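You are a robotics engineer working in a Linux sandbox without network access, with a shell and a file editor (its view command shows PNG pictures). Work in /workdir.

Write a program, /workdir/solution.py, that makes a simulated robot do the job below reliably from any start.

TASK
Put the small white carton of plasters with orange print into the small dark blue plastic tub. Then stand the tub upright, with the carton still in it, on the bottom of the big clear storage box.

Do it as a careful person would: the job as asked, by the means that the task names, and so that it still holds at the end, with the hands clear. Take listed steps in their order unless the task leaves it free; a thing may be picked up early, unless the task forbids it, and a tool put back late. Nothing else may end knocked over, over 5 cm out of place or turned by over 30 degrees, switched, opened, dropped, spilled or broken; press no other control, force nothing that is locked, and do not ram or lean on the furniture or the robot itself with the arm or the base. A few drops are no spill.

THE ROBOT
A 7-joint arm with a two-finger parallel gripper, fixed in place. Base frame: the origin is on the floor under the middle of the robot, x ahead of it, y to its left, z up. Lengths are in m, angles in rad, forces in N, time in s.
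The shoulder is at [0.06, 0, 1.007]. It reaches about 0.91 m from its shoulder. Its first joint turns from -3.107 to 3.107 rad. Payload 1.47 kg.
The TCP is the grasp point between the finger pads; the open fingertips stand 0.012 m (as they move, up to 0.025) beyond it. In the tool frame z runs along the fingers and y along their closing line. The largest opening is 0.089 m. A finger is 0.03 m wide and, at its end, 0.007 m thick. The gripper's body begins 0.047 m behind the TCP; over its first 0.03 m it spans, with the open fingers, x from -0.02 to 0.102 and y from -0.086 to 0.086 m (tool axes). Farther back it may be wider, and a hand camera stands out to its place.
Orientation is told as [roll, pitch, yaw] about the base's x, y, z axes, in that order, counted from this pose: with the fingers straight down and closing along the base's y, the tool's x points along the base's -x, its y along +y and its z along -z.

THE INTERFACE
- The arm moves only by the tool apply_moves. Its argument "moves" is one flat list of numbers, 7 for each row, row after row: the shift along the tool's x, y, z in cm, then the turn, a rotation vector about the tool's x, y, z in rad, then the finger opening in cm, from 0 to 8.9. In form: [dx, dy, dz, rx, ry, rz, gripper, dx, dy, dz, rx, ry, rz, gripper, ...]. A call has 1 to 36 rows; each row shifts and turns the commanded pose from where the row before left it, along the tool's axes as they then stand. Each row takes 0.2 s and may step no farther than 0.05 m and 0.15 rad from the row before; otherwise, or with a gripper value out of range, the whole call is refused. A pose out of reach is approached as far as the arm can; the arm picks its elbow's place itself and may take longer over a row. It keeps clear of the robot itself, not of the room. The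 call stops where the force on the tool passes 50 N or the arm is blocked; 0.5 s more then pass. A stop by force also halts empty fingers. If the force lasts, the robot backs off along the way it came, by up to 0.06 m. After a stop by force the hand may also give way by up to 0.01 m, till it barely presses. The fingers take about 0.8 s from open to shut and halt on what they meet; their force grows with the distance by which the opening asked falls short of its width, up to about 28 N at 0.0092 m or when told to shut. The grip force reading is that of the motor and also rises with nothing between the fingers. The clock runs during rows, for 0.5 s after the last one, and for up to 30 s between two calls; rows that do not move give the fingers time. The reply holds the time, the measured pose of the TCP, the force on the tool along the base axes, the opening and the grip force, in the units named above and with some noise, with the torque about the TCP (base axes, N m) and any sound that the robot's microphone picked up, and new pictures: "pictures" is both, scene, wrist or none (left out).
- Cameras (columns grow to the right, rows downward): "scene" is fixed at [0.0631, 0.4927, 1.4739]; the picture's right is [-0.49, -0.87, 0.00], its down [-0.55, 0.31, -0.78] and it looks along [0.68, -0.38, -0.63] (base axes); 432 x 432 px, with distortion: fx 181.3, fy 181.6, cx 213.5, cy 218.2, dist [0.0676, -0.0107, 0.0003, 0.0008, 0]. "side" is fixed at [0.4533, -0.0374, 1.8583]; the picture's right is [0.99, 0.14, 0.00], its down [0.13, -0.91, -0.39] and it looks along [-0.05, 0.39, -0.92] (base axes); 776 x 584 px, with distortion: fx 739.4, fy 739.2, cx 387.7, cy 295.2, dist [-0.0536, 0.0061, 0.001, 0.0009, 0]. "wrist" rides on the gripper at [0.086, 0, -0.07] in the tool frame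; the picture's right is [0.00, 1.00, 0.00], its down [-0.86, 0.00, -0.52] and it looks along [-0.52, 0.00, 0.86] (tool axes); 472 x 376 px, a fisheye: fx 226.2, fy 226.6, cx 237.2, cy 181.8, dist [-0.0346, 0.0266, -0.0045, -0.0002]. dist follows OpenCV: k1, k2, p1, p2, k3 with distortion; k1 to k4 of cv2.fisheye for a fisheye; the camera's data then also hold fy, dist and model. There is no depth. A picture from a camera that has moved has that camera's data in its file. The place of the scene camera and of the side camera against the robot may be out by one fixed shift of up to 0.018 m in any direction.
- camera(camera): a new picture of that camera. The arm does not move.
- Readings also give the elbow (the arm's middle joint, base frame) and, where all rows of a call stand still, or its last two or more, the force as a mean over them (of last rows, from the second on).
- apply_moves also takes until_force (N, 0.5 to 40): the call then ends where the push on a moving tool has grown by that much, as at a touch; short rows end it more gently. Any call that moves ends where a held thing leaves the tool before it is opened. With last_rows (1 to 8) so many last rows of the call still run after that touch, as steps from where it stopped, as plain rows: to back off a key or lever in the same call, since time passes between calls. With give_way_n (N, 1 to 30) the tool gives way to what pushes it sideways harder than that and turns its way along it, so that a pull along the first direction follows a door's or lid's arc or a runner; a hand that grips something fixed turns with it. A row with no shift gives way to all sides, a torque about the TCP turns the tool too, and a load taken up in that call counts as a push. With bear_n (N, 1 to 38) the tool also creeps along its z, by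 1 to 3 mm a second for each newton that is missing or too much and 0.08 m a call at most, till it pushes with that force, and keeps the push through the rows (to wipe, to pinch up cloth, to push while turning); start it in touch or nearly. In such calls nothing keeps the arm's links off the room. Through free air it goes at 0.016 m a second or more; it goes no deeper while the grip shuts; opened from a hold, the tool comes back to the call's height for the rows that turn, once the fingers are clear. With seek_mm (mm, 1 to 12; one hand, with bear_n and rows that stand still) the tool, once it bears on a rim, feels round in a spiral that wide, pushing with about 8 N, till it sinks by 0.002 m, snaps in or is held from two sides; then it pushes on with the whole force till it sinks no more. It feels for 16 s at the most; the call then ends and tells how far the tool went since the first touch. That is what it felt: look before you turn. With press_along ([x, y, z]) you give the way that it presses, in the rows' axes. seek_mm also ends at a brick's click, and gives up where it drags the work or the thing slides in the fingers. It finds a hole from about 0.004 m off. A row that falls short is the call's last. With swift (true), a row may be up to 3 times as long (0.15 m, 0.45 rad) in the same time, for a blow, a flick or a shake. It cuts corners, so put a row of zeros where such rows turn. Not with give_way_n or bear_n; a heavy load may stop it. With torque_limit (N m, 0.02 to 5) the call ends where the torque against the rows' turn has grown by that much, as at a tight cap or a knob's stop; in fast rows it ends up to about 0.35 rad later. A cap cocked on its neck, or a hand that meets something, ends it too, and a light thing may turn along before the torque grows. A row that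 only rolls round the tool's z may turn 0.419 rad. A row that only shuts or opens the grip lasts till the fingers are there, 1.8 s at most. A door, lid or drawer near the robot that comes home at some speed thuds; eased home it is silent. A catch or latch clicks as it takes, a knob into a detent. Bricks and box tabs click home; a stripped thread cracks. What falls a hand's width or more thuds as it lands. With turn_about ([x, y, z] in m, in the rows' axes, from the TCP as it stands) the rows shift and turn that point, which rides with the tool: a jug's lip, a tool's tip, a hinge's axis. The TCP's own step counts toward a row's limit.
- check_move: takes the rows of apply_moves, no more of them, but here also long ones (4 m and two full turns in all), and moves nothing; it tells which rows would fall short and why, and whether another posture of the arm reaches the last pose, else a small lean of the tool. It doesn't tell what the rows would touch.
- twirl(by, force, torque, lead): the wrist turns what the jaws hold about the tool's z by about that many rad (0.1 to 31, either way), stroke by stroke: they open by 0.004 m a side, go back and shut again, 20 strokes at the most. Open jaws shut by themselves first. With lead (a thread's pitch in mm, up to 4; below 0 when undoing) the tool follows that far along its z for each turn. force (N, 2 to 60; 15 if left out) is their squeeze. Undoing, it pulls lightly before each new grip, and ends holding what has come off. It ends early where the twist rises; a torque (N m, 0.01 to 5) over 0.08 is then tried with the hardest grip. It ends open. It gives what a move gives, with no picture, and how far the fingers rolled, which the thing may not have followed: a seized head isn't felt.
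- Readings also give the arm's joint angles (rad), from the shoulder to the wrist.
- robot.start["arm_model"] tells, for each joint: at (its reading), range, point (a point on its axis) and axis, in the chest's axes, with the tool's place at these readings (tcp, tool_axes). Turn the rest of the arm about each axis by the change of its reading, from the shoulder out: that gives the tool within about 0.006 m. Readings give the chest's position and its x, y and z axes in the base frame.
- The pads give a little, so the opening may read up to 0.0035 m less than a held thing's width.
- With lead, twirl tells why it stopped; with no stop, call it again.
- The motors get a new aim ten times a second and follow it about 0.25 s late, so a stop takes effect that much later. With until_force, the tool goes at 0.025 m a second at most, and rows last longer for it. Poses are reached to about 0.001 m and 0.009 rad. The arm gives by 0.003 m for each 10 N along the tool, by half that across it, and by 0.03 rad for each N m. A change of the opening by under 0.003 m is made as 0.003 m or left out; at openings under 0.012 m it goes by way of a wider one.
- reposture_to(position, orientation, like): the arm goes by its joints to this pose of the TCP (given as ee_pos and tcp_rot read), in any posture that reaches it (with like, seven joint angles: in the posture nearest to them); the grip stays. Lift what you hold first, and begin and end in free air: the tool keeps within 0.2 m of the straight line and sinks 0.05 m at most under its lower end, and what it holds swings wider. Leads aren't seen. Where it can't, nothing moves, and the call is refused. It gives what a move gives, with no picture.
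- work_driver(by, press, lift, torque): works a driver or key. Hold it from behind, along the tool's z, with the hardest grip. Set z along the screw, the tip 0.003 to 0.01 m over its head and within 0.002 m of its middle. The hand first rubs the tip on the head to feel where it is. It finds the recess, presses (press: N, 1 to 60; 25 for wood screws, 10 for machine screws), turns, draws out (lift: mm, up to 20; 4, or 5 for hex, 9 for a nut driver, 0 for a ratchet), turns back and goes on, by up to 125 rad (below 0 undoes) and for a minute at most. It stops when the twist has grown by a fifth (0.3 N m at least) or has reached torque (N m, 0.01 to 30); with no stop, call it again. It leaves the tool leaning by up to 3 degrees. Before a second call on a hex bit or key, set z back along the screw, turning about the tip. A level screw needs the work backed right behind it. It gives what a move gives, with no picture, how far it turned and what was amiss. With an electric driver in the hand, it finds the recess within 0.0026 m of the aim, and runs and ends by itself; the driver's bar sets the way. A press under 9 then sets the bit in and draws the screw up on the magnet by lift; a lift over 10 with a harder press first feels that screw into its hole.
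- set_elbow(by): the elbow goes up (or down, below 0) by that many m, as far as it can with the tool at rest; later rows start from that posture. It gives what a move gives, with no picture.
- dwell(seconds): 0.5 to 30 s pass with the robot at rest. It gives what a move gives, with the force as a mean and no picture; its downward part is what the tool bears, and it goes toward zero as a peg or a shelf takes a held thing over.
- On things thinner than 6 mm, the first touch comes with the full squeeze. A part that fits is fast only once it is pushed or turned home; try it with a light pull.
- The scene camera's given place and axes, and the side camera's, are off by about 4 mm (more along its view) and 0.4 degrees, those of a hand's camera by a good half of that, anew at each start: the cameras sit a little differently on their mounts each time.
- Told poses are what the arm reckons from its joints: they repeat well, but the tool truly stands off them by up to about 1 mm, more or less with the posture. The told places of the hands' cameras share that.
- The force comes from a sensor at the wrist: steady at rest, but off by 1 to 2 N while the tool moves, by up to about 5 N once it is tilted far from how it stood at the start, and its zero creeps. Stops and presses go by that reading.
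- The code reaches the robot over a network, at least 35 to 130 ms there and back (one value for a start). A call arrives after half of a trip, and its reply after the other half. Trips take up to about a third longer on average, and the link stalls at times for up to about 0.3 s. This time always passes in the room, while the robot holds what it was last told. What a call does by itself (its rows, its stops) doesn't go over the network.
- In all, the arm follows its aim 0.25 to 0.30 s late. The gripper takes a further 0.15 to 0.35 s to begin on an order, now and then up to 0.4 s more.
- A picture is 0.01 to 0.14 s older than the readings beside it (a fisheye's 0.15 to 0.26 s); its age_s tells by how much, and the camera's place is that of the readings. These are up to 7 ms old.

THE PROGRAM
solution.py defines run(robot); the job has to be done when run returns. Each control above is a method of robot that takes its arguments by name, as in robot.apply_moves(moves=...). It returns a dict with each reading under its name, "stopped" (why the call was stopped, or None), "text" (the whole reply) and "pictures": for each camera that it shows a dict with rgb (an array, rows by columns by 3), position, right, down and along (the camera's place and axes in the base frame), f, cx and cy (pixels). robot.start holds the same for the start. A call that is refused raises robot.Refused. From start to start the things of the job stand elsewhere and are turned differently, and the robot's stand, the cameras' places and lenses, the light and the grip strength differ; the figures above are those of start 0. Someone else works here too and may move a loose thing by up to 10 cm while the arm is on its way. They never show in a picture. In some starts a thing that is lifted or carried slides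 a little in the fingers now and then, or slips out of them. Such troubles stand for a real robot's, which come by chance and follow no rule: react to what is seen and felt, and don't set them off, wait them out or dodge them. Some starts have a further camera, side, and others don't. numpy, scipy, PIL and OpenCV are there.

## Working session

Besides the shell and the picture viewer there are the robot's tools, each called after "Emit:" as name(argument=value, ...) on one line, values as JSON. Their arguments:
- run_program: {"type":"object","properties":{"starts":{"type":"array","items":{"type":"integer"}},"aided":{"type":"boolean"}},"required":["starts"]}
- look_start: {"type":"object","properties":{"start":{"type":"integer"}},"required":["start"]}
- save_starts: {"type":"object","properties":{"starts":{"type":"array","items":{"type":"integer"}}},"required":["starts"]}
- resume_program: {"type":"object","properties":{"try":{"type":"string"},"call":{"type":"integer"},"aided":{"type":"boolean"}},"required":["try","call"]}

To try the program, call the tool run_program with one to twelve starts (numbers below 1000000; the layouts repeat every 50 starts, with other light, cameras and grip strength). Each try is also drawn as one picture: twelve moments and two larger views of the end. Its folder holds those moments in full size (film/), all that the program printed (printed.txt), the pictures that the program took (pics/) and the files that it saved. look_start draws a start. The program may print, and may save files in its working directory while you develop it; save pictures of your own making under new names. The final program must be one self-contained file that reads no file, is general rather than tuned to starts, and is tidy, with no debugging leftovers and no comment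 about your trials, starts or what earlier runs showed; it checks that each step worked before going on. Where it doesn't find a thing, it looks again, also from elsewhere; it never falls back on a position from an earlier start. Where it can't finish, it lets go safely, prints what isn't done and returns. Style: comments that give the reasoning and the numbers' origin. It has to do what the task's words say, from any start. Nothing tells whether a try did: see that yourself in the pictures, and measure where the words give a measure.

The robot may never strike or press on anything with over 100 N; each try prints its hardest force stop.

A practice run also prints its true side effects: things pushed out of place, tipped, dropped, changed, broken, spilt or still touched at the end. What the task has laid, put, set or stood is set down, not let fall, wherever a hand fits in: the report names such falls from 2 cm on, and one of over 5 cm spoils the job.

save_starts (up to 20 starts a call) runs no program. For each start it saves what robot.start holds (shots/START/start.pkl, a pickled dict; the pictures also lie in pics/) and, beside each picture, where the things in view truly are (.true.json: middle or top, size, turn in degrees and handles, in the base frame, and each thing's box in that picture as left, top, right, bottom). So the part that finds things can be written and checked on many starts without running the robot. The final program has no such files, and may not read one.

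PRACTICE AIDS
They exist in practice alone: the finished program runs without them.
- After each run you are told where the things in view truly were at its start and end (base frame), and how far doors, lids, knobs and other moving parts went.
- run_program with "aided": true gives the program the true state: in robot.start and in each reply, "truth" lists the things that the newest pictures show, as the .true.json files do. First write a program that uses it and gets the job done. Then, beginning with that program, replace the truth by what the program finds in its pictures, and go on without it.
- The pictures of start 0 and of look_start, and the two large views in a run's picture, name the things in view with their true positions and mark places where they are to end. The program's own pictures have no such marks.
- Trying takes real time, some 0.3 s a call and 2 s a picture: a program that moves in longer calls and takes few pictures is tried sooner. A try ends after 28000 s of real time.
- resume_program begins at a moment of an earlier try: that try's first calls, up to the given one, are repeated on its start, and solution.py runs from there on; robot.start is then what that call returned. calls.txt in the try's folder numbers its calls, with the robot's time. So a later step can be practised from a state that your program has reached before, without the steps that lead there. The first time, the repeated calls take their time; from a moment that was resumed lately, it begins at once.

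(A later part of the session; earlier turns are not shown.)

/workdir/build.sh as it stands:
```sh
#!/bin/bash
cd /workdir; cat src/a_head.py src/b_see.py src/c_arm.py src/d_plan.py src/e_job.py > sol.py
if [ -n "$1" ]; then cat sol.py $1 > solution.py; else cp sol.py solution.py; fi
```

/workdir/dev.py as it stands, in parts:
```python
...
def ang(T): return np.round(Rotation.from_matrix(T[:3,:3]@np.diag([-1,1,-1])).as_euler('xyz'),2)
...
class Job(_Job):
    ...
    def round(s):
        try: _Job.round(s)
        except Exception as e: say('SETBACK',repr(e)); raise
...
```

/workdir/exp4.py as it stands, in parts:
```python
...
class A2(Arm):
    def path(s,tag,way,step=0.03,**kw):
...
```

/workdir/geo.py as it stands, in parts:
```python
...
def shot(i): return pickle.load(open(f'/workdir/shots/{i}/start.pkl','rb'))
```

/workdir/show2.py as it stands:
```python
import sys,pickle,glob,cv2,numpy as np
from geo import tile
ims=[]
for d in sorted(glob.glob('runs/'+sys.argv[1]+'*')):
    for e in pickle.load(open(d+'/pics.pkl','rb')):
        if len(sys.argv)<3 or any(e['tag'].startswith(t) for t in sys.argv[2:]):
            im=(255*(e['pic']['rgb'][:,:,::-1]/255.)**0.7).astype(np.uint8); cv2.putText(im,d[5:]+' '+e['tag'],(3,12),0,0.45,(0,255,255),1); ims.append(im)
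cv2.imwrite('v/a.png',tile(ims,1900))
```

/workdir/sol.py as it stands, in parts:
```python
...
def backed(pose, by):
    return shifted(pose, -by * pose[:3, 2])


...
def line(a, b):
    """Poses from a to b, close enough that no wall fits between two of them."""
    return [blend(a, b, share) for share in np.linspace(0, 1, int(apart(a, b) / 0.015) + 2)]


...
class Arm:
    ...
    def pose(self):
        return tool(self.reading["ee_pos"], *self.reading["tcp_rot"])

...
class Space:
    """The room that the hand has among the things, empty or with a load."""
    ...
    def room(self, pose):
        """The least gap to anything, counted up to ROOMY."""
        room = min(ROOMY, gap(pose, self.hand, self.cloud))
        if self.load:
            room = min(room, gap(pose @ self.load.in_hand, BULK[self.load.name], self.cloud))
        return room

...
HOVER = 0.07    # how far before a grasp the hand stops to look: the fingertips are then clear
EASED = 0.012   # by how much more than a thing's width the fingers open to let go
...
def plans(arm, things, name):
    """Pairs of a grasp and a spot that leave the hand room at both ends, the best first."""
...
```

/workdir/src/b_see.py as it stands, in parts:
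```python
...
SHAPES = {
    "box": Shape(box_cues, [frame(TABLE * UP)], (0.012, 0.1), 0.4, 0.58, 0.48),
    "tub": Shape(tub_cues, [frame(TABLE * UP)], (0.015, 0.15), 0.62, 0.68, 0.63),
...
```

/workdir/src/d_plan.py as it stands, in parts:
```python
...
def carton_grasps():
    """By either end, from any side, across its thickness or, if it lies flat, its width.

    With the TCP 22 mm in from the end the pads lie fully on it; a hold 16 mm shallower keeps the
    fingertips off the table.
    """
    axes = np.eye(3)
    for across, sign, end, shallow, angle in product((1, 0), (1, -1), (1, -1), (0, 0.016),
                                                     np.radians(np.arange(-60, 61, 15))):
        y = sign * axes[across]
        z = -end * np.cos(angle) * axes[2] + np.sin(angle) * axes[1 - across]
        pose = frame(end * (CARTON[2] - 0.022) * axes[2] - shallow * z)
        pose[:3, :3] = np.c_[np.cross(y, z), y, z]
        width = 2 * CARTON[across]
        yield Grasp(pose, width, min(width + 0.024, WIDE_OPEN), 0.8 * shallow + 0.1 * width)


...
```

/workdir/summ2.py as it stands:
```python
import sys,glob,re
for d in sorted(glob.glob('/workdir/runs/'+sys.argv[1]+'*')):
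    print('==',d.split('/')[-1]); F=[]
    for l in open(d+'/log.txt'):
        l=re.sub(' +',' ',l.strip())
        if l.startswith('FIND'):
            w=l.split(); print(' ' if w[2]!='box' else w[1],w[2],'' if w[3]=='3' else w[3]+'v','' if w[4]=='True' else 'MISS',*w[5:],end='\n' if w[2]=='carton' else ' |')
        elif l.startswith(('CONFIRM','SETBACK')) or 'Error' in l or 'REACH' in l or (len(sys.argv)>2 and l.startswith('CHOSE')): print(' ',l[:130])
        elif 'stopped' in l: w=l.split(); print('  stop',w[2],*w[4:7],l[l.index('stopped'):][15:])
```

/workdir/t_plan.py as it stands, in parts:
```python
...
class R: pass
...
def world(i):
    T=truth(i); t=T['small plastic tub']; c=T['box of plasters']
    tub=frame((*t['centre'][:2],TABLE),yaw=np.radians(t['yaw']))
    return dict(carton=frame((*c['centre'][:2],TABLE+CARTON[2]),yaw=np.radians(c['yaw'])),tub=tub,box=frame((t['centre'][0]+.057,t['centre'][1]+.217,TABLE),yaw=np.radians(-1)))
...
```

```bash
cd /workdir
sed -i 's/(0.012, 0.1), 0.4, 0.58, 0.48)/(0.012, 0.1), 0.4, 0.58, 0.35)/' src/b_see.py; ./build.sh dev.py
cat > v/t18.py <<'EOF'
import sys,time; sys.path.insert(0,'/workdir')
from t_plan import *
seen=set()
for i in range(int(sys.argv[1]),40,2):
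    r=R(); r.start=shot(i); arm=Arm(r); W=world(i); key=tuple(np.round(np.r_[W['carton'][:2,3],W['tub'][:2,3]],3))
    if key in seen: continue
    seen.add(key); P=plans(arm,W,'carton'); out=[]
    for k,(g,spot) in enumerate(P):
        depth=np.linalg.norm(g.pose[:3,3]); sh=abs(abs(g.pose[2,3])-0.0305)>1e-4
        if k==0 or (not sh and len(out)==1 and out[0][0]):
            a=W['carton']@g.pose; b=W['tub']@spot@g.pose
            r1=min(map(Space(arm,{n:W[n] for n in('tub','box')},g.opening).room,line(a,backed(a,HOVER)))); r2=Space(arm,{n:W[n] for n in('tub','box')},g.width+EASED).room(b)
            out.append((sh,'%d %s take %s r%.0f put %s %s r%.0f'%(k,'SHALLOW' if sh else 'deep',ang(a),1000*r1,np.round(spot[:2,3],3),ang(b),1000*r2)))
    print(i,' || '.join(o[1] for o in out),flush=True)
EOF
(python3 v/t18.py 0 > v/o1.txt & python3 v/t18.py 1 > v/o2.txt; wait); sort -n v/o1.txt v/o2.txt | tr -s ' '
```

```text
0 0 deep take [-0. -0.26 -0.05] r25 put [ 0.04 -0.016] [ 0. -0.26 0.08] r8
1 0 deep take [-0. -0.26 0.09] r22 put [ 0.04 -0.016] [ 0. -0.26 0.08] r8
2 0 deep take [-0. -0.52 -0.14] r25 put [ 0.04 -0.008] [ 0. -0.52 0.08] r5
3 0 deep take [ 0. -0.26 -0.16] r25 put [ 0.04 -0.016] [-0. -0.26 0.08] r8
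4 0 deep take [ 0. -0.26 0.52] r25 put [ 0.04 -0.016] [ 0. -0.26 0.08] r8
5 0 deep take [ 0. -0.26 0.05] r25 put [ 0.04 -0.016] [ 0. -0.26 0.08] r8
6 0 deep take [ 0. -0.26 0.07] r23 put [ 0.04 -0.016] [-0. -0.26 0.08] r8
7 0 deep take [-0. -0.26 -0.05] r25 put [ 0.04 -0.016] [ 0. -0.26 0.08] r8
8 0 deep take [ 0. -0.26 -0.19] r25 put [ 0.04 -0.016] [-0. -0.26 0.08] r8
9 0 deep take [ 0. -0.26 0.07] r24 put [ 0.04 -0.016] [ 0. -0.26 0.08] r8
10 0 deep take [ 0. -0.26 0.05] r25 put [ 0.04 -0.016] [ 0. -0.26 0.08] r8
11 0 deep take [-0. -0.26 -0.16] r25 put [ 0.04 -0.016] [ 0. -0.26 0.08] r8
12 0 SHALLOW take [-0. 0.52 -0.63] r25 put [ 0.04 -0.008] [-0. 0.52 -0.37] r13 || 2 deep take [-0. 0.52 -0.63] r15 put [ 0.04 -0.008] [ 0. 0.52 -0.22] r8
13 0 deep take [ 0. -0.26 -0.07] r25 put [ 0.04 -0.016] [-0. -0.26 0.08] r8
14 0 deep take [ 0. -0.26 -0.09] r23 put [ 0.04 -0.016] [ 0. -0.26 0.08] r8
15 0 deep take [ 0. -0.26 0.07] r25 put [ 0.04 -0.016] [-0. -0.26 0.08] r8
16 0 deep take [-0. -0.26 -0.16] r25 put [ 0.04 -0.016] [ 0. -0.26 0.08] r8
17 0 deep take [ 0. -0.52 -0.24] r25 put [ 0.04 -0.008] [ 0. -0.52 0.08] r5
18 0 deep take [ 0. -0.26 0.12] r25 put [ 0.04 -0.016] [-0. -0.26 0.08] r8
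19 0 deep take [ 0. -0.52 0. ] r25 put [ 0.04 -0.008] [ 0. -0.52 0.08] r5
20 0 deep take [-0. -0.26 0.17] r25 put [ 0.04 -0.016] [ 0. -0.26 0.08] r8
21 0 deep take [-0. -0.26 -0.1 ] r25 put [ 0.04 -0.016] [ 0. -0.26 0.08] r8
22 0 deep take [ 0. -0.26 -0.14] r25 put [ 0.04 -0.016] [-0. -0.26 0.08] r8
23 0 deep take [ 0. -0.26 0. ] r25 put [ 0.04 -0.016] [-0. -0.26 0.08] r8
24 0 deep take [ 0. -0.52 0. ] r25 put [ 0.04 -0.008] [ 0. -0.52 0.08] r5
25 0 deep take [ 0. -0.52 0. ] r25 put [ 0.04 -0.008] [ 0. -0.52 0.08] r5
26 0 deep take [ 0. -0.52 0. ] r25 put [ 0.04 -0.008] [ 0. -0.52 0.08] r5
27 0 deep take [ 0. -0.52 0. ] r25 put [ 0.04 -0.008] [ 0. -0.52 0.08] r5
28 0 deep take [ 0. -0.52 0. ] r25 put [ 0.04 -0.008] [ 0. -0.52 0.08] r5
29 0 deep take [ 0. -0.52 0. ] r25 put [ 0.04 -0.008] [ 0. -0.52 0.08] r5
```

```bash
cd /workdir; sed -i 's/0.8 \* shallow + 0.1 \* width/2 * shallow + 0.1 * width/' src/d_plan.py; cp dev6.py dev.py; ./build.sh dev.py; python3 -c "import solution"; grep -n "2 \* shallow" solution.py
```

```text
648:        yield Grasp(pose, width, min(width + 0.024, WIDE_OPEN), 2 * shallow + 0.1 * width)
```

Emit:
run_program(starts=[312,317,310,311,313,318,319,320], aided=true)

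```text
start 312: the program ran to its end; ended at 201 s after 70 calls; force stops 0; side effects: none; picture: runs/017_start312/film.png
truly, at the start (base frame, m): box of plasters middle [0.312, 0.221, 0.812], turned -36.0 degrees; small plastic tub middle [0.49, 0.232, 0.805], turned -4.0 degrees; storage box top [0.547, 0.449, 0.764], turned -1.0 degrees; left box latch middle [0.3, 0.452, 0.972], turned to 150.1 degrees (shut 0.0, open 150.0); storage box middle [0.547, 0.449, 0.882], turned -1.0 degrees; face mask middle [0.339, 0.106, 0.774], its own corners [[0.264, 0.105, 0.761], [0.379, 0.18, 0.772], [0.408, 0.041, 0.788], [0.274, 0.08, 0.764]], 100% lying open; face mask middle [0.421, 0.12, 0.772], its own corners [[0.485, 0.16, 0.762], [0.352, 0.172, 0.761], [0.404, 0.026, 0.772], [0.491, 0.142, 0.782]], 100% lying open; face mask middle [0.477, 0.077, 0.771], its own corners [[0.404, 0.068, 0.767], [0.52, 0.152, 0.779], [0.543, 0.011, 0.766], [0.41, 0.044, 0.767]], 100% lying open; face mask middle [0.507, 0.071, 0.765], its own corners [[0.486, -0.001, 0.764], [0.59, 0.089, 0.765], [0.463, 0.155, 0.762], [0.461, 0.013, 0.766]], 100% lying open; face mask middle [0.68, 0.199, 0.787], its own corners [[0.737, 0.152, 0.78], [0.675, 0.283, 0.804], [0.593, 0.167, 0.787], [0.73, 0.143, 0.782]], 100% lying open; face mask middle [0.448, 0.093, 0.763], its own corners [[0.451, 0.169, 0.761], [0.531, 0.064, 0.761], [0.38, 0.026, 0.766], [0.422, 0.166, 0.761]], 100% lying open; face mask middle [0.615, 0.07, 0.796], its own corners [[0.693, 0.043, 0.794], [0.574, -0.004, 0.781], [0.56, 0.149, 0.807], [0.685, 0.078, 0.797]], 100% lying open; face mask middle [0.653, 0.162, 0.794], its own corners [[0.652, 0.235, 0.799], [0.569, 0.138, 0.797], [0.718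, 0.093, 0.793], [0.674, 0.235, 0.796]], 100% lying open; face mask middle [0.408, 0.015, 0.775], its own corners [[0.347, -0.019, 0.771], [0.484, -0.027, 0.768], [0.43, 0.105, 0.786], [0.331, 0.013, 0.772]], 100% lying open; face mask middle [0.636, 0.113, 0.776], its own corners [[0.69, 0.166, 0.779], [0.554, 0.133, 0.777], [0.64, 0.018, 0.767], [0.698, 0.141, 0.781]], 100% lying open; face mask middle [0.654, 0.197, 0.762], its own corners [[0.599, 0.143, 0.761], [0.621, 0.279, 0.765], [0.748, 0.19, 0.762], [0.63, 0.122, 0.761]], 100% lying open
truly, at the end (base frame, m): box of plasters middle [0.59, 0.441, 0.819], turned -8.0 degrees; small plastic tub middle [0.55, 0.45, 0.809], turned -1.0 degrees; storage box top [0.547, 0.449, 0.764], turned -1.0 degrees; left box latch middle [0.3, 0.452, 0.972], turned to 150.1 degrees (shut 0.0, open 150.0); storage box middle [0.547, 0.449, 0.882], turned -1.0 degrees; right box latch middle [0.787, 0.446, 0.968], turned to 176.0 degrees (shut 0.0, open 150.0); storage box lid middle [0.551, 0.703, 0.907], turned -1.0 degrees
truly, parts that move: left box latch turns from 0 (shut) to 150 (open) degrees: 150.1 at the start, 150.1 to 150.1 on the way, 150.1 at the end; right box latch turns from 0 (shut) to 150 (open) degrees: 176 at the start, 176 to 176 on the way, 176 at the end; power strip switch turns from -12 (shut) to 12 (open) degrees: -12 at the start, -12 to -12 on the way, -12 at the end
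Done: the tub stands in the box with the carton in it.

start 317: the program ran to its end; ended at 265 s after 90 calls; force stops 0; side effects: none; picture: runs/017_start317/film.png
truly, at the start (base frame, m): box of plasters middle [0.371, 0.21, 0.812], turned 166.0 degrees; small plastic tub middle [0.54, 0.232, 0.805], turned -4.0 degrees; storage box top [0.597, 0.449, 0.764], turned -1.0 degrees; left box latch middle [0.35, 0.452, 0.972], turned to 150.1 degrees (shut 0.0, open 150.0)
truly, at the end (base frame, m): box of plasters middle [0.604, 0.476, 0.819], turned 180.0 degrees; small plastic tub middle [0.551, 0.451, 0.809], turned 0.0 degrees; storage box top [0.597, 0.449, 0.764], turned -1.0 degrees; left box latch middle [0.35, 0.452, 0.972], turned to 150.1 degrees (shut 0.0, open 150.0); storage box middle [0.597, 0.449, 0.882], turned -1.0 degrees; storage box lid middle [0.601, 0.703, 0.907], turned -1.0 degrees; right box latch middle [0.837, 0.446, 0.968], turned to 176.0 degrees (shut 0.0, open 150.0)
truly, parts that move: left box latch turns from 0 (shut) to 150 (open) degrees: 150.1 at the start, 150.1 to 150.1 on the way, 150.1 at the end; right box latch turns from 0 (shut) to 150 (open) degrees: 176 at the start, 176 to 176 on the way, 176 at the end; power strip switch turns from -12 (shut) to 12 (open) degrees: -12 at the start, -12 to -12 on the way, -12 at the end
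Setback: stopped in row 1: the held thing left the tool; the commanded pose is now the measured one
Done: the tub stands in the box with the carton in it.

start 310: the program ran to its end; ended at 207 s after 70 calls; force stops 0; side effects: none; picture: runs/017_start310/film.png
truly, at the start (base frame, m): box of plasters middle [0.302, 0.233, 0.812], turned -177.0 degrees; small plastic tub middle [0.49, 0.232, 0.805], turned -4.0 degrees; storage box top [0.547, 0.449, 0.764], turned -1.0 degrees; face mask middle [0.377, -0.007, 0.782], its own corners [[0.46, -0.016, 0.782], [0.353, -0.091, 0.779], [0.308, 0.058, 0.779], [0.443, 0.027, 0.785]], 100% lying open; face mask middle [0.408, 0.015, 0.775], its own corners [[0.347, -0.019, 0.771], [0.484, -0.027, 0.768], [0.43, 0.105, 0.786], [0.331, 0.013, 0.772]], 100% lying open; face mask middle [0.339, 0.106, 0.774], its own corners [[0.264, 0.105, 0.761], [0.379, 0.18, 0.772], [0.408, 0.041, 0.788], [0.274, 0.08, 0.764]], 100% lying open; face mask middle [0.495, 0.021, 0.78], its own corners [[0.488, 0.089, 0.778], [0.569, -0.023, 0.778], [0.427, -0.043, 0.774], [0.468, 0.09, 0.782]], 100% lying open; face mask middle [0.306, 0.003, 0.761], its own corners [[0.243, -0.021, 0.751], [0.362, -0.065, 0.765], [0.341, 0.089, 0.764], [0.237, 0.009, 0.734]], 100% lying open; face mask middle [0.421, 0.12, 0.772], its own corners [[0.485, 0.16, 0.762], [0.352, 0.172, 0.761], [0.404, 0.026, 0.772], [0.491, 0.142, 0.782]], 100% lying open; face mask middle [0.448, 0.093, 0.763], its own corners [[0.451, 0.169, 0.761], [0.531, 0.064, 0.761], [0.38, 0.026, 0.766], [0.422, 0.166, 0.761]], 100% lying open; face mask middle [0.477, 0.077, 0.771], its own corners [[0.404, 0.068, 0.767], [0.52, 0.152, 0.779],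 [0.543, 0.011, 0.766], [0.41, 0.044, 0.767]], 100% lying open; face mask middle [0.615, 0.07, 0.796], its own corners [[0.693, 0.043, 0.794], [0.574, -0.004, 0.781], [0.56, 0.149, 0.807], [0.685, 0.078, 0.797]], 100% lying open; face mask middle [0.529, 0.024, 0.776], its own corners [[0.463, 0.058, 0.786], [0.516, -0.061, 0.761], [0.62, 0.051, 0.786], [0.473, 0.079, 0.782]], 100% lying open; face mask middle [0.507, 0.071, 0.765], its own corners [[0.486, -0.001, 0.764], [0.59, 0.089, 0.765], [0.463, 0.155, 0.762], [0.461, 0.013, 0.766]], 100% lying open; face mask middle [0.624, -0.011, 0.794], its own corners [[0.682, 0.02, 0.796], [0.626, -0.092, 0.768], [0.534, 0.012, 0.801], [0.665, 0.058, 0.798]], 100% lying open; face mask middle [0.631, 0.02, 0.771], its own corners [[0.638, -0.058, 0.761], [0.553, 0.055, 0.775], [0.691, 0.092, 0.782], [0.676, -0.044, 0.762]], 100% lying open
truly, at the end (base frame, m): box of plasters middle [0.606, 0.427, 0.819], turned -163.0 degrees; small plastic tub middle [0.563, 0.446, 0.809], turned -1.0 degrees; storage box top [0.547, 0.449, 0.764], turned -1.0 degrees; left box latch middle [0.3, 0.452, 0.972], turned to 150.1 degrees (shut 0.0, open 150.0); storage box middle [0.547, 0.449, 0.882], turned -1.0 degrees; right box latch middle [0.787, 0.446, 0.968], turned to 176.0 degrees (shut 0.0, open 150.0); storage box lid middle [0.551, 0.703, 0.907], turned -1.0 degrees
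truly, parts that move: left box latch turns from 0 (shut) to 150 (open) degrees: 150.1 at the start, 150.1 to 150.1 on the way, 150.1 at the end; right box latch turns from 0 (shut) to 150 (open) degrees: 176 at the start, 176 to 176 on the way, 176 at the end; power strip switch turns from -12 (shut) to 12 (open) degrees: -12 at the start, -12 to -12 on the way, -12 at the end
Done: the tub stands in the box with the carton in it.

start 311: the program ran to its end; ended at 203 s after 69 calls; force stops 0; side effects: none; picture: runs/017_start311/film.png
truly, at the start (base frame, m): box of plasters middle [0.355, 0.212, 0.812], turned 171.0 degrees; small plastic tub middle [0.54, 0.232, 0.805], turned -4.0 degrees; storage box top [0.597, 0.449, 0.764], turned -1.0 degrees; face mask middle [0.427, -0.007, 0.782], its own corners [[0.51, -0.016, 0.782], [0.403, -0.091, 0.779], [0.358, 0.058, 0.779], [0.493, 0.027, 0.785]], 100% lying open; face mask middle [0.356, 0.003, 0.761], its own corners [[0.293, -0.021, 0.751], [0.412, -0.065, 0.765], [0.391, 0.089, 0.764], [0.287, 0.009, 0.734]], 100% lying open; face mask middle [0.458, 0.015, 0.775], its own corners [[0.397, -0.019, 0.771], [0.534, -0.027, 0.768], [0.48, 0.105, 0.786], [0.381, 0.013, 0.772]], 100% lying open; face mask middle [0.389, 0.106, 0.774], its own corners [[0.314, 0.105, 0.761], [0.429, 0.18, 0.772], [0.458, 0.041, 0.788], [0.324, 0.08, 0.764]], 100% lying open; face mask middle [0.471, 0.12, 0.772], its own corners [[0.535, 0.16, 0.762], [0.402, 0.172, 0.761], [0.454, 0.026, 0.772], [0.541, 0.142, 0.782]], 100% lying open; face mask middle [0.545, 0.021, 0.78], its own corners [[0.538, 0.089, 0.778], [0.619, -0.023, 0.778], [0.477, -0.043, 0.774], [0.518, 0.09, 0.782]], 100%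 lying open; face mask middle [0.498, 0.093, 0.763], its own corners [[0.501, 0.169, 0.761], [0.581, 0.064, 0.761], [0.43, 0.026, 0.766], [0.472, 0.166, 0.761]], 100% lying open; face mask middle [0.527, 0.077, 0.771], its own corners [[0.454, 0.068, 0.767], [0.57, 0.152, 0.779], [0.593, 0.011, 0.766], [0.46, 0.044, 0.767]], 100% lying open; face mask middle [0.579, 0.024, 0.776], its own corners [[0.513, 0.058, 0.786], [0.566, -0.061, 0.761], [0.67, 0.051, 0.786], [0.523, 0.079, 0.782]], 100% lying open; face mask middle [0.557, 0.071, 0.765], its own corners [[0.536, -0.001, 0.764], [0.64, 0.089, 0.765], [0.513, 0.155, 0.762], [0.511, 0.013, 0.766]], 100% lying open; face mask middle [0.665, 0.07, 0.796], its own corners [[0.743, 0.043, 0.794], [0.624, -0.004, 0.781], [0.61, 0.149, 0.807], [0.735, 0.078, 0.797]], 100% lying open; face mask middle [0.674, -0.011, 0.794], its own corners [[0.732, 0.02, 0.796], [0.676, -0.092, 0.768], [0.584, 0.012, 0.801], [0.715, 0.058, 0.798]], 100% lying open
truly, at the end (base frame, m): box of plasters middle [0.64, 0.433, 0.819], turned -173.0 degrees; small plastic tub middle [0.597, 0.45, 0.809], turned 0.0 degrees; storage box top [0.597, 0.449, 0.764], turned -1.0 degrees; left box latch middle [0.35, 0.452, 0.972], turned to 150.1 degrees (shut 0.0, open 150.0); storage box middle [0.597, 0.449, 0.882], turned -1.0 degrees; storage box lid middle [0.601, 0.703, 0.907], turned -1.0 degrees; right box latch middle [0.837, 0.446, 0.968], turned to 176.0 degrees (shut 0.0, open 150.0)
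truly, parts that move: left box latch turns from 0 (shut) to 150 (open) degrees: 150.1 at the start, 150.1 to 150.1 on the way, 150.1 at the end; right box latch turns from 0 (shut) to 150 (open) degrees: 176 at the start, 176 to 176 on the way, 176 at the end; power strip switch turns from -12 (shut) to 12 (open) degrees: -12 at the start, -12 to -12 on the way, -12 at the end
Done: the tub stands in the box with the carton in it.

start 313: the program ran to its end; ended at 200 s after 68 calls; force stops 0; side effects: none; picture: runs/017_start313/film.png
truly, at the start (base frame, m): box of plasters middle [0.244, 0.236, 0.812], turned -4.0 degrees; small plastic tub middle [0.44, 0.232, 0.805], turned -4.0 degrees; storage box top [0.497, 0.449, 0.764], turned -1.0 degrees; left box latch middle [0.25, 0.452, 0.972], turned to 150.1 degrees (shut 0.0, open 150.0); storage box middle [0.497, 0.449, 0.882], turned -1.0 degrees; face mask middle [0.289, 0.106, 0.774], its own corners [[0.214, 0.105, 0.761], [0.329, 0.18, 0.772], [0.358, 0.041, 0.788], [0.224, 0.08, 0.764]], 100% lying open; face mask middle [0.371, 0.12, 0.772], its own corners [[0.435, 0.16, 0.762], [0.302, 0.172, 0.761], [0.354, 0.026, 0.772], [0.441, 0.142, 0.782]], 100% lying open; face mask middle [0.427, 0.077, 0.771], its own corners [[0.354, 0.068, 0.767], [0.47, 0.152, 0.779], [0.493, 0.011, 0.766], [0.36, 0.044, 0.767]], 100% lying open; face mask middle [0.457, 0.071, 0.765], its own corners [[0.436, -0.001, 0.764], [0.54, 0.089, 0.765], [0.413, 0.155, 0.762], [0.411, 0.013, 0.766]], 100% lying open; face mask middle [0.565, 0.07, 0.796], its own corners [[0.643, 0.043, 0.794], [0.524, -0.004, 0.781], [0.51, 0.149, 0.807], [0.635, 0.078, 0.797]], 100% lying open; face mask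 middle [0.398, 0.093, 0.763], its own corners [[0.401, 0.169, 0.761], [0.481, 0.064, 0.761], [0.33, 0.026, 0.766], [0.372, 0.166, 0.761]], 100% lying open; face mask middle [0.63, 0.199, 0.787], its own corners [[0.687, 0.152, 0.78], [0.625, 0.283, 0.804], [0.543, 0.167, 0.787], [0.68, 0.143, 0.782]], 100% lying open; face mask middle [0.603, 0.162, 0.794], its own corners [[0.602, 0.235, 0.799], [0.519, 0.138, 0.797], [0.668, 0.093, 0.793], [0.624, 0.235, 0.796]], 100% lying open; face mask middle [0.358, 0.015, 0.775], its own corners [[0.297, -0.019, 0.771], [0.434, -0.027, 0.768], [0.38, 0.105, 0.786], [0.281, 0.013, 0.772]], 100% lying open; face mask middle [0.586, 0.113, 0.776], its own corners [[0.64, 0.166, 0.779], [0.504, 0.133, 0.777], [0.59, 0.018, 0.767], [0.648, 0.141, 0.781]], 100% lying open; face mask middle [0.615, 0.113, 0.786], its own corners [[0.677, 0.155, 0.778], [0.621, 0.029, 0.785], [0.522, 0.132, 0.79], [0.661, 0.171, 0.778]], 100% lying open
truly, at the end (base frame, m): box of plasters middle [0.543, 0.428, 0.819], turned 7.0 degrees; small plastic tub middle [0.498, 0.448, 0.809], turned -1.0 degrees; storage box top [0.497, 0.449, 0.764], turned -1.0 degrees; left box latch middle [0.25, 0.452, 0.972], turned to 150.1 degrees (shut 0.0, open 150.0); storage box middle [0.497, 0.449, 0.882], turned -1.0 degrees; right box latch middle [0.737, 0.446, 0.968], turned to 176.0 degrees (shut 0.0, open 150.0); storage box lid middle [0.501, 0.703, 0.907], turned -1.0 degrees; face mask middle [0.63, 0.199, 0.787], its own corners [[0.687, 0.152, 0.78], [0.625, 0.283, 0.804], [0.543, 0.167, 0.787], [0.68, 0.143, 0.782]], 100% lying open
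truly, parts that move: left box latch turns from 0 (shut) to 150 (open) degrees: 150.1 at the start, 150.1 to 150.1 on the way, 150.1 at the end; right box latch turns from 0 (shut) to 150 (open) degrees: 176 at the start, 176 to 176 on the way, 176 at the end; power strip switch turns from -12 (shut) to 12 (open) degrees: -12 at the start, -12 to -12 on the way, -12 at the end
Done: the tub stands in the box with the carton in it.

start 318: the program ran to its end; ended at 201 s after 70 calls; force stops 0; side effects: none; picture: runs/017_start318/film.png
truly, at the start (base frame, m): box of plasters middle [0.26, 0.282, 0.812], turned 7.0 degrees; small plastic tub middle [0.44, 0.282, 0.805], turned -4.0 degrees; storage box top [0.497, 0.499, 0.764], turned -1.0 degrees; left box latch middle [0.25, 0.502, 0.972], turned to 150.1 degrees (shut 0.0, open 150.0); face mask middle [0.289, 0.156, 0.774], its own corners [[0.214, 0.155, 0.761], [0.329, 0.23, 0.772], [0.358, 0.091, 0.788], [0.224, 0.13, 0.764]], 100% lying open; face mask middle [0.371, 0.17, 0.772], its own corners [[0.435, 0.21, 0.762], [0.302, 0.222, 0.761], [0.354, 0.076, 0.772], [0.441, 0.192, 0.782]], 100% lying open; storage box middle [0.497, 0.499, 0.882], turned -1.0 degrees; face mask middle [0.398, 0.143, 0.763], its own corners [[0.401, 0.219, 0.761], [0.481, 0.114, 0.761], [0.33, 0.076, 0.766], [0.372, 0.216, 0.761]], 100% lying open; face mask middle [0.256, 0.053, 0.761], its own corners [[0.193, 0.029, 0.751], [0.312, -0.015, 0.765], [0.291, 0.139, 0.764], [0.187, 0.059, 0.734]], 100% lying open; face mask middle [0.427, 0.127, 0.771], its own corners [[0.354, 0.118, 0.767], [0.47, 0.202, 0.779], [0.493, 0.061, 0.766], [0.36, 0.094, 0.767]], 100% lying open; face mask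 middle [0.358, 0.065, 0.775], its own corners [[0.297, 0.031, 0.771], [0.434, 0.023, 0.768], [0.38, 0.155, 0.786], [0.281, 0.063, 0.772]], 100% lying open; face mask middle [0.327, 0.043, 0.782], its own corners [[0.41, 0.034, 0.782], [0.303, -0.041, 0.779], [0.258, 0.108, 0.779], [0.393, 0.077, 0.785]], 100% lying open; face mask middle [0.457, 0.121, 0.765], its own corners [[0.436, 0.049, 0.764], [0.54, 0.139, 0.765], [0.413, 0.205, 0.762], [0.411, 0.063, 0.766]], 100% lying open; face mask middle [0.565, 0.12, 0.796], its own corners [[0.643, 0.093, 0.794], [0.524, 0.046, 0.781], [0.51, 0.199, 0.807], [0.635, 0.128, 0.797]], 100% lying open
truly, at the end (base frame, m): box of plasters middle [0.556, 0.476, 0.819], turned 7.0 degrees; small plastic tub middle [0.511, 0.497, 0.809], turned -1.0 degrees; storage box top [0.497, 0.499, 0.764], turned -1.0 degrees; left box latch middle [0.25, 0.502, 0.972], turned to 150.1 degrees (shut 0.0, open 150.0); storage box middle [0.497, 0.499, 0.882], turned -1.0 degrees; right box latch middle [0.737, 0.496, 0.968], turned to 176.0 degrees (shut 0.0, open 150.0); face mask middle [0.63, 0.249, 0.787], its own corners [[0.687, 0.202, 0.78], [0.625, 0.333, 0.804], [0.543, 0.217, 0.787], [0.68, 0.193, 0.782]], 100% lying open; face mask middle [0.637, 0.27, 0.802], its own corners [[0.566, 0.301, 0.8], [0.647, 0.185, 0.811], [0.726, 0.303, 0.789], [0.59, 0.326, 0.803]], 100% lying open; storage box lid middle [0.501, 0.753, 0.907], turned -1.0 degrees; face mask middle [0.603, 0.212, 0.794], its own corners [[0.602, 0.285, 0.799], [0.519, 0.188, 0.797], [0.668, 0.143, 0.793], [0.624, 0.285, 0.796]], 100% lying open; face mask middle [0.604, 0.247, 0.762], its own corners [[0.549, 0.193, 0.761], [0.571, 0.329, 0.765], [0.698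, 0.24, 0.762], [0.58, 0.172, 0.761]], 100% lying open; face mask middle [0.579, 0.2, 0.767], its own corners [[0.533, 0.138, 0.767], [0.668, 0.188, 0.765], [0.549, 0.288, 0.766], [0.515, 0.152, 0.77]], 100% lying open; face mask middle [0.678, 0.262, 0.776], its own corners [[0.688, 0.192, 0.781], [0.593, 0.282, 0.788], [0.736, 0.334, 0.761], [0.711, 0.193, 0.779]], 100% lying open
truly, parts that move: left box latch turns from 0 (shut) to 150 (open) degrees: 150.1 at the start, 150.1 to 150.1 on the way, 150.1 at the end; right box latch turns from 0 (shut) to 150 (open) degrees: 176 at the start, 176 to 176 on the way, 176 at the end; power strip switch turns from -12 (shut) to 12 (open) degrees: -12 at the start, -12 to -12 on the way, -12 at the end
Done: the tub stands in the box with the carton in it.

start 319: the program ran to its end; ended at 257 s after 88 calls; force stops 0; side effects: none; picture: runs/017_start319/film.png
truly, at the start (base frame, m): box of plasters middle [0.275, 0.285, 0.812], turned 0.0 degrees; small plastic tub middle [0.44, 0.282, 0.805], turned -4.0 degrees; storage box top [0.497, 0.499, 0.764], turned -1.0 degrees; left box latch middle [0.25, 0.502, 0.972], turned to 150.1 degrees (shut 0.0, open 150.0); storage box middle [0.497, 0.499, 0.882], turned -1.0 degrees; face mask middle [0.289, 0.156, 0.774], its own corners [[0.214, 0.155, 0.761], [0.329, 0.23, 0.772], [0.358, 0.091, 0.788], [0.224, 0.13, 0.764]], 100% lying open; face mask middle [0.371, 0.17, 0.772], its own corners [[0.435, 0.21, 0.762], [0.302, 0.222, 0.761], [0.354, 0.076, 0.772], [0.441, 0.192, 0.782]], 100% lying open; face mask middle [0.427, 0.127, 0.771], its own corners [[0.354, 0.118, 0.767], [0.47, 0.202, 0.779], [0.493, 0.061, 0.766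], [0.36, 0.094, 0.767]], 100% lying open
truly, at the end (base frame, m): box of plasters middle [0.539, 0.512, 0.819], turned 83.0 degrees; small plastic tub middle [0.499, 0.502, 0.809], turned 0.0 degrees; storage box top [0.497, 0.499, 0.764], turned -1.0 degrees; left box latch middle [0.249, 0.503, 0.972], turned to 150.2 degrees (shut 0.0, open 150.0); storage box middle [0.497, 0.499, 0.882], turned -1.0 degrees; right box latch middle [0.736, 0.496, 0.968], turned to 176.0 degrees (shut 0.0, open 150.0); face mask middle [0.63, 0.249, 0.787], its own corners [[0.687, 0.202, 0.78], [0.625, 0.333, 0.804], [0.543, 0.217, 0.787], [0.68, 0.193, 0.782]], 100% lying open; face mask middle [0.637, 0.27, 0.802], its own corners [[0.566, 0.301, 0.8], [0.647, 0.185, 0.811], [0.726, 0.303, 0.789], [0.59, 0.326, 0.803]], 100% lying open; storage box lid middle [0.5, 0.753, 0.907], turned -1.0 degrees; face mask middle [0.603, 0.212, 0.794], its own corners [[0.602, 0.285, 0.799], [0.519, 0.188, 0.797], [0.668, 0.143, 0.793], [0.624, 0.285, 0.796]], 100% lying open; face mask middle [0.604, 0.247, 0.762], its own corners [[0.549, 0.193, 0.761], [0.571, 0.329, 0.765], [0.698, 0.24, 0.762], [0.58, 0.172, 0.761]], 100% lying open; face mask middle [0.579, 0.2, 0.767], its own corners [[0.533, 0.138, 0.767], [0.668, 0.188, 0.765], [0.549, 0.288, 0.766], [0.515, 0.152, 0.77]], 100% lying open; face mask middle [0.678, 0.262, 0.776], its own corners [[0.688, 0.192, 0.781], [0.593, 0.282, 0.788], [0.736, 0.334, 0.761], [0.711, 0.193, 0.779]], 100% lying open
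truly, parts that move: left box latch turns from 0 (shut) to 150 (open) degrees: 150.1 at the start, 150.1 to 150.2 on the way, 150.2 at the end; right box latch turns from 0 (shut) to 150 (open) degrees: 176 at the start, 176 to 176 on the way, 176 at the end; power strip switch turns from -12 (shut) to 12 (open) degrees: -12 at the start, -12 to -12 on the way, -12 at the end
Setback: the tub seems to have been moved
Done: the tub stands in the box with the carton in it.

start 320: the program ran to its end; ended at 210 s after 71 calls; force stops 0; side effects: none; picture: runs/017_start320/film.png
truly, at the start (base frame, m): box of plasters middle [0.309, 0.285, 0.812], turned -170.0 degrees; small plastic tub middle [0.49, 0.282, 0.805], turned -4.0 degrees; storage box top [0.547, 0.499, 0.764], turned -1.0 degrees; face mask middle [0.377, 0.043, 0.782], its own corners [[0.46, 0.034, 0.782], [0.353, -0.041, 0.779], [0.308, 0.108, 0.779], [0.443, 0.077, 0.785]], 100% lying open; face mask middle [0.495, 0.071, 0.78], its own corners [[0.488, 0.139, 0.778], [0.569, 0.027, 0.778], [0.427, 0.007, 0.774], [0.468, 0.14, 0.782]], 100% lying open; face mask middle [0.408, 0.065, 0.775], its own corners [[0.347, 0.031, 0.771], [0.484, 0.023, 0.768], [0.43, 0.155, 0.786], [0.331, 0.063, 0.772]], 100% lying open; face mask middle [0.306, 0.053, 0.761], its own corners [[0.243, 0.029, 0.751], [0.362, -0.015, 0.765], [0.341, 0.139, 0.764], [0.237, 0.059, 0.734]], 100% lying open; face mask middle [0.624, 0.039, 0.794], its own corners [[0.682, 0.07, 0.796], [0.626, -0.042, 0.768], [0.534, 0.062, 0.801], [0.665, 0.108, 0.798]], 100% lying open; face mask middle [0.529, 0.074, 0.776], its own corners [[0.463, 0.108, 0.786], [0.516, -0.011, 0.761], [0.62, 0.101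, 0.786], [0.473, 0.129, 0.782]], 100% lying open; face mask middle [0.448, 0.143, 0.763], its own corners [[0.451, 0.219, 0.761], [0.531, 0.114, 0.761], [0.38, 0.076, 0.766], [0.422, 0.216, 0.761]], 100% lying open; face mask middle [0.477, 0.127, 0.771], its own corners [[0.404, 0.118, 0.767], [0.52, 0.202, 0.779], [0.543, 0.061, 0.766], [0.41, 0.094, 0.767]], 100% lying open; face mask middle [0.339, 0.156, 0.774], its own corners [[0.264, 0.155, 0.761], [0.379, 0.23, 0.772], [0.408, 0.091, 0.788], [0.274, 0.13, 0.764]], 100% lying open; face mask middle [0.421, 0.17, 0.772], its own corners [[0.485, 0.21, 0.762], [0.352, 0.222, 0.761], [0.404, 0.076, 0.772], [0.491, 0.192, 0.782]], 100% lying open; face mask middle [0.615, 0.12, 0.796], its own corners [[0.693, 0.093, 0.794], [0.574, 0.046, 0.781], [0.56, 0.199, 0.807], [0.685, 0.128, 0.797]], 100% lying open; face mask middle [0.619, 0.039, 0.781], its own corners [[0.564, 0.088, 0.793], [0.6, -0.042, 0.763], [0.711, 0.045, 0.779], [0.595, 0.102, 0.8]], 100% lying open; face mask middle [0.507, 0.121, 0.765], its own corners [[0.486, 0.049, 0.764], [0.59, 0.139, 0.765], [0.463, 0.205, 0.762], [0.461, 0.063, 0.766]], 100% lying open
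truly, at the end (base frame, m): box of plasters middle [0.606, 0.482, 0.819], turned -173.0 degrees; small plastic tub middle [0.564, 0.499, 0.809], turned -1.0 degrees; storage box top [0.547, 0.499, 0.764], turned -1.0 degrees; left box latch middle [0.299, 0.503, 0.972], turned to 150.1 degrees (shut 0.0, open 150.0); storage box middle [0.547, 0.499, 0.882], turned -1.0 degrees; right box latch middle [0.787, 0.496, 0.968], turned to 176.0 degrees (shut 0.0, open 150.0); face mask middle [0.68, 0.249, 0.787], its own corners [[0.737, 0.202, 0.78], [0.675, 0.333, 0.804], [0.593, 0.217, 0.787], [0.73, 0.193, 0.782]], 100% lying open; face mask middle [0.339, 0.156, 0.774], its own corners [[0.264, 0.155, 0.761], [0.379, 0.23, 0.772], [0.408, 0.091, 0.788], [0.274, 0.13, 0.764]], 100% lying open; storage box lid middle [0.55, 0.753, 0.907], turned -1.0 degrees
truly, parts that move: left box latch turns from 0 (shut) to 150 (open) degrees: 150.1 at the start, 150.1 to 150.1 on the way, 150.1 at the end; right box latch turns from 0 (shut) to 150 (open) degrees: 176 at the start, 176 to 176 on the way, 176 at the end; power strip switch turns from -12 (shut) to 12 (open) degrees: -12 at the start, -12 to -12 on the way, -12 at the end
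Done: the tub stands in the box with the carton in it.
```

```bash
cd /workdir; python3 summ2.py 017 | tr -s ' ' | grep -v "^ stop" | cut -c1-150; echo; grep -v "^FIND" runs/017_start317/log.txt | cut -c1-190 | sed -n 18,60p
```

```text
== 017_start310
s0_ box 0.64 -0 -5 0 0.2 75s | tub 0.78 -2 -4 0 0.0 59s | carton 0.86 -0 -6 0 0.5 57s
 CONFIRM near_carton 0.79 -1 -3 0 0.5 moved 3
 CONFIRM carry_tub 0.75 1 -4 0 0.2 moved 4
s1_ box 0.63 -0 -5 0 0.5 2s | tub 0.76 -1 -5 0 0.2 4s | carton 0.86 -1 -5 0 0.2 2s
 CONFIRM near_tub 0.73 -1 -3 0 0.2 moved 2
 CONFIRM carry_box 0.43 1 -5 0 0.4 moved 1
s2_ box 0.60 -1 -5 0 0.5 1s | tub 0.82 -0 -6 1 0.7 1s | carton 0.79 0 -5 1 0.4 1s
== 017_start311
s0_ box 0.60 -3 -1 0 0.1 66s | tub 0.77 -4 0 0 0.5 62s | carton 0.87 -5 -2 0 0.6 57s
 CONFIRM near_carton 0.75 -4 0 0 0.8 moved 2
 CONFIRM carry_tub 0.71 -2 1 0 0.8 moved 3
s1_ box 0.61 -3 -1 0 0.6 1s | tub 0.74 -4 0 0 0.5 2s | carton 0.84 -8 -3 3 0.2 1s
 CONFIRM near_tub 0.66 -6 1 0 0.3 moved 2
 CONFIRM carry_box 0.61 -5 -2 0 0.2 moved 2
s2_ box 0.59 -3 -1 0 0.4 1s | tub 0.86 -4 -1 2 1.2 1s | carton 0.82 -6 -2 6 2.1 1s
== 017_start312
s0_ box 0.67 5 1 0 0.2 77s | tub 0.80 4 -0 0 0.0 62s | carton 0.87 4 0 0 1.4 59s
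 CONFIRM near_carton 0.72 3 -2 0 0.5 moved 3
 CONFIRM carry_tub 0.77 3 -0 0 0.5 moved 1
s1_ box 0.68 4 0 0 0.2 2s | tub 0.78 5 0 0 0.4 3s | carton 0.87 5 1 1 0.2 2s
 CONFIRM near_tub 0.67 2 0 0 0.8 moved 3
 CONFIRM carry_box 0.60 4 -1 0 0.3 moved 1
s2_ box 0.66 4 1 0 0.3 1s | tub 0.85 5 0 0 1.0 1s | carton 0.84 4 1 1 0.4 1s
== 017_start313
s0_ box 0.70 -3 -1 0 0.6 78s | tub 0.79 -2 -2 0 0.3 62s | carton 0.87 -2 -2 0 0.2 59s
 CONFIRM near_carton 0.78 -1 0 0 1.1 moved 2
 CONFIRM carry_tub 0.73 0 -1 0 0.4 moved 2
s1_ box 0.70 -2 -1 0 0.4 3s | tub 0.77 -2 -2 0 0.1 4s | carton 0.79 -5 -1 8 0.9 3s
 CONFIRM near_tub 0.70 -3 1 0 0.4 moved 2
 CONFIRM carry_box 0.60 -3 -2 0 0.5 moved 1
s2_ box 0.66 -3 -1 0 0.8 0s | tub 0.86 -2 -1 0 0.3 1s | carton 0.84 -5 -2 8 0.7 1s
== 017_start317
s0_ box 0.65 -2 -0 0 0.3 71s | tub 0.78 -4 0 0 0.3 63s | carton 0.86 -3 -1 0 0.7 65s
 CONFIRM near_carton 0.77 -3 2 0 0.1 moved 3
 CONFIRM carry_tub 0.69 -3 -0 0 1.0 moved 1
s1_ box 0.65 -2 -0 0 0.3 1s | tub 0.76 -3 -0 0 0.3 3s | carton 0.85 -6 -1 4 0.2 2s
 CONFIRM near_tub 0.68 -6 0 0 0.5 moved 2
 SETBACK Setback('stopped in row 1: the held thing left the tool; the commanded pose is now the measured one')
s2_ box 0.66 -2 -0 0 0.2 0s | tub 0.71 -2 -3 6 4.1 13s | carton 0.83 -0 -1 -3 2.4 1s
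 CONFIRM near_tub 0.64 -1 -3 6 4.1 moved 1
 CONFIRM carry_box 0.44 -2 -0 0 0.1 moved 0
s3_ box 0.56 -2 -0 0 0.2 13s | tub 0.71 -2 -1 4 1.1 1s | carton 0.80 -4 -2 0 3.4 1s
== 017_start318
s0_ box 0.67 -1 -2 0 0.5 78s | tub 0.82 -0 -2 0 0.0 63s | carton 0.89 -1 -1 0 1.4 58s
 CONFIRM near_carton 0.79 1 -1 0 0.9 moved 2
 CONFIRM carry_tub 0.73 2 -1 0 0.4 moved 2
s1_ box 0.66 -1 -2 0 0.5 2s | tub 0.81 -1 -2 0 0.3 5s | carton 0.86 -1 -2 2 1.6 3s
 CONFIRM near_tub 0.71 0 -1 0 0.7 moved 1
 CONFIRM carry_box 0.44 -1 -2 0 0.2 moved 1
s2_ box 0.66 -1 -2 0 0.5 1s | tub 0.82 -1 -2 1 1.1 1s | carton 0.85 -1 -2 3 2.5 1s
== 017_start319
s0_ box 0.62 1 1 0 0.2 65s | tub 0.79 2 2 0 0.5 61s | carton 0.90 1 2 0 0.6 58s
 CONFIRM near_carton 0.75 5 3 0 0.5 moved 4
 CONFIRM carry_tub 0.73 1 1 0 0.1 moved 2
s1_ box 0.61 1 1 0 0.4 1s | tub 0.78 4 2 0 0.3 3s | carton 0.83 -2 -0 10 0.1 2s
 CONFIRM near_tub 0.66 16 0 0 1.9 moved 12
 SETBACK Setback('the tub seems to have been moved')
s2_ box 0.61 0 1 0 0.1 1s | tub 0.78 4 2 0 0.5 1s | carton 0.83 -1 1 10 0.2 1s
 CONFIRM near_tub 0.63 -1 2 0 1.2 moved 5
 CONFIRM carry_box 0.43 -0 -0 0 0.1 moved 2
s3_ box 0.57 -0 3 0 0.4 12s | tub 0.74 -0 -1 9 0.9 1s | carton 0.79 -8 -5 20 0.9 1s
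== 017_start320
s0_ box 0.66 -1 1 0 0.5 70s | tub 0.81 -0 0 0 0.1 61s | carton 0.86 -1 -1 0 0.0 58s
 CONFIRM near_carton 0.77 -1 2 0 0.2 moved 3
 CONFIRM carry_tub 0.74 1 1 0 0.5 moved 2
s1_ box 0.66 -1 0 0 0.4 1s | tub 0.77 0 0 0 0.2 2s | carton 0.86 -1 -0 0 1.3 1s
 CONFIRM near_tub 0.69 -1 2 0 0.7 moved 2
 CONFIRM carry_box 0.47 -1 -0 0 0.3 moved 1
s2_ box 0.62 -1 1 0 0.4 1s | tub 0.80 -1 -1 0 0.7 1s | carton 0.80 2 1 0 1.1 1s

CONFIRM carry_tub 0.69   -3   -0    0  1.0 moved 1
   apply_moves 23 6.0 83.8 [0.5706, 0.2007, 0.909] [0.002, -0.522, 0.07] [-0.3, 0.2, -0.1] 0.0252 q7 -2.553  
   apply_moves 36 9.0 91.6 [0.5775, 0.2187, 0.8498] [0.005, -0.527, 0.052] [-0.1, 0.2, 1.9] 0.0252 q7 -2.623  
   apply_moves 11 9.0 93.2 [0.5768, 0.2192, 0.8493] [0.002, -0.525, 0.054] [-0.2, -0.7, 2.0] 0.0252 q7 -2.615 stopped in row 5: the force on the tool  
   apply_moves 1  94.5 [0.5764, 0.2204, 0.8492] [0.002, -0.525, 0.054] [-0.2, 0.0, 0.5] 0.0372 q7 -2.611  
   apply_moves 32 6.0 102.0 [0.5314, 0.1793, 0.9756] [0.002, -0.525, 0.054] [0.1, 0.2, 0.3] 0.0372 q7 -2.225  
   apply_moves 15  105.7 [0.3601, 0.0597, 1.1194] [0.298, 0.101, -0.145] [0.3, -0.3, 0.4] 0.0372 q7 -2.365  
   apply_moves 1  107.2 [0.3601, 0.0596, 1.1196] [0.298, 0.101, -0.145] [0.3, -0.1, 0.2] 0.0888 q7 -2.365  
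   apply_moves 12  112.2 [0.3603, 0.2401, 1.1494] [0.002, 0.101, -0.005] [0.1, 0.1, 0.4] 0.0888 q7 -2.327  
   apply_moves 11  117.0 [0.4437, 0.394, 1.1497] [0.0, 0.15, 0.002] [0.4, 0.1, 0.1] 0.0888 q7 -2.532  
  check every row is in reach
CHOSE tub 0.003 [-0.06  -0.058  0.065] [ 0.09  0.   -0.07] [0. 0.] [ 0.09 -0.   -0.01] t 14.7
   apply_moves 1  130.5 [0.4435, 0.3942, 1.15] [0.0, 0.15, 0.002] [0.4, 0.0, 0.2] 0.0352 q7 -2.531  
   apply_moves 15  134.3 [0.4719, 0.1712, 1.0204] [0.087, 0.005, -0.07] [0.3, 0.1, 0.2] 0.0352 q7 -2.573  
   apply_moves 9  136.8 [0.473, 0.1718, 0.8946] [0.089, -0.005, -0.081] [0.2, 0.2, 0.4] 0.0352 q7 -2.754  
CONFIRM near_tub 0.68   -6    0    0  0.5 moved 2
   apply_moves 18 6.0 143.3 [0.47, 0.1787, 0.8248] [0.087, 0.001, -0.079] [0.3, 0.0, 0.3] 0.0352 q7 -3.002  
   apply_moves 1  144.9 [0.4697, 0.1797, 0.8248] [0.087, 0.0, -0.08] [0.8, 0.0, 0.5] 0.0027 q7 -2.998  
   apply_moves 23 6.0 151.2 [0.4397, 0.144, 0.9132] [0.084, 0.0, -0.079] [-0.1, 0.1, -1.3] 0.0027 q7 -2.548  
   apply_moves 4  152.7 [0.44, 0.1456, 0.9252] [0.088, -0.005, -0.079] [0.3, -0.2, 0.3] 0.0 q7 -2.532  
   apply_moves 12 6.0 153.3 [0.4393, 0.1452, 0.9245] [0.088, -0.004, -0.079] [0.1, 0.0, 0.1] 0.0 q7 -2.532 stopped in row 1: the held thing left th 
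SETBACK Setback('stopped in row 1: the held thing left the tool; the commanded pose is now the measured one')
   apply_moves 14  156.8 [0.3598, 0.0602, 1.12] [0.297, 0.099, -0.154] [0.3, 0.2, 0.1] 0.0 q7 -2.457  
   apply_moves 1  158.6 [0.3599, 0.0602, 1.1199] [0.297, 0.101, -0.154] [0.4, 0.3, 0.1] 0.0888 q7 -2.457  
   apply_moves 12  163.4 [0.3598, 0.2407, 1.1506] [-0.002, 0.1, 0.003] [0.4, -0.2, 0.2] 0.0888 q7 -2.381  
   apply_moves 11  168.4 [0.4428, 0.3932, 1.1494] [0.004, 0.154, 0.003] [0.3, 0.1, -0.1] 0.0888 q7 -2.489  
  check every row is in reach
CHOSE tub 0.003 [ 0.    -0.058  0.065] [ 0.02 -0.02 -0.07] [-0.045  0.   ] [ 0.09  0.   -0.01] t 10.3
   apply_moves 1  189.3 [0.4429, 0.3931, 1.1494] [0.004, 0.154, 0.003] [0.4, 0.1, -0.2] 0.0348 q7 -2.489  
   apply_moves 17  193.6 [0.469, 0.1425, 1.0044] [0.021, -0.021, -0.064] [0.1, -0.1, 0.0] 0.0348 q7 -2.604  
   apply_moves 8  195.8 [0.4692, 0.1431, 0.9041] [0.019, -0.021, -0.073] [0.3, -0.1, 0.0] 0.0348 q7 -2.681  
CONFIRM near_tub 0.64   -1   -3    6  4.1 moved 1
   apply_moves 18 6.0 202.1 [0.4715, 0.1441, 0.8337] [0.02, -0.021, -0.063] [0.3, -0.1, -0.1] 0.0348 q7 -2.859  
   apply_moves 1  203.5 [0.4712, 0.144, 0.8335] [0.02, -0.021, -0.063] [0.2, 0.0, 0.1] 0.0027 q7 -2.861  
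   apply_moves 21 6.0 209.0 [0.4707, 0.1446, 0.9215] [0.017, -0.019, -0.063] [0.3, -0.1, -1.6] 0.0027 q7 -2.676  
   apply_moves 4  210.5 [0.4716, 0.1437, 0.934] [0.017, -0.021, -0.063] [0.5, -0.1, -1.6] 0.0027 q7 -2.651  
   apply_moves 12 6.0 213.6 [0.4558, 0.1283, 0.9702] [0.025, -0.025, -0.063] [0.1, 0.1, -1.7] 0.0027 q7 -2.588  
   apply_moves 23  218.9 [0.5392, 0.3837, 1.1279] [0.089, 0.007, -0.016] [0.0, -0.1, -1.2] 0.0027 q7 -2.608  
CONFIRM carry_box 0.44   -2   -0    0  0.1 moved 0
   apply_moves 36 6.0 228.7 [0.5495, 0.392, 0.9638] [0.085, -0.007, -0.014] [0.2, 0.1, -1.1] 0.0027 q7 -2.712  
   apply_moves 16 6.0 232.5 [0.5504, 0.3919, 0.893] [0.085, -0.007, -0.016] [0.1, 0.0, -1.3] 0.0027 q7 -2.745  
   apply_moves 36 9.0 240.6 [0.5502, 0.3913, 0.833] [0.096, -0.017, -0.016] [0.9, 0.0, 0.5] 0.0027 q7 -2.793 stopped in row 36: the force on the tool 
   apply_moves 1  241.8 [0.5481, 0.3908, 0.8327] [0.091, -0.002, -0.007] [0.0, 0.1, -0.1] 0.0149 q7 -2.798  
```

```bash
cd /workdir; python3 show2.py 017_start319
```

```text
(no output)
```

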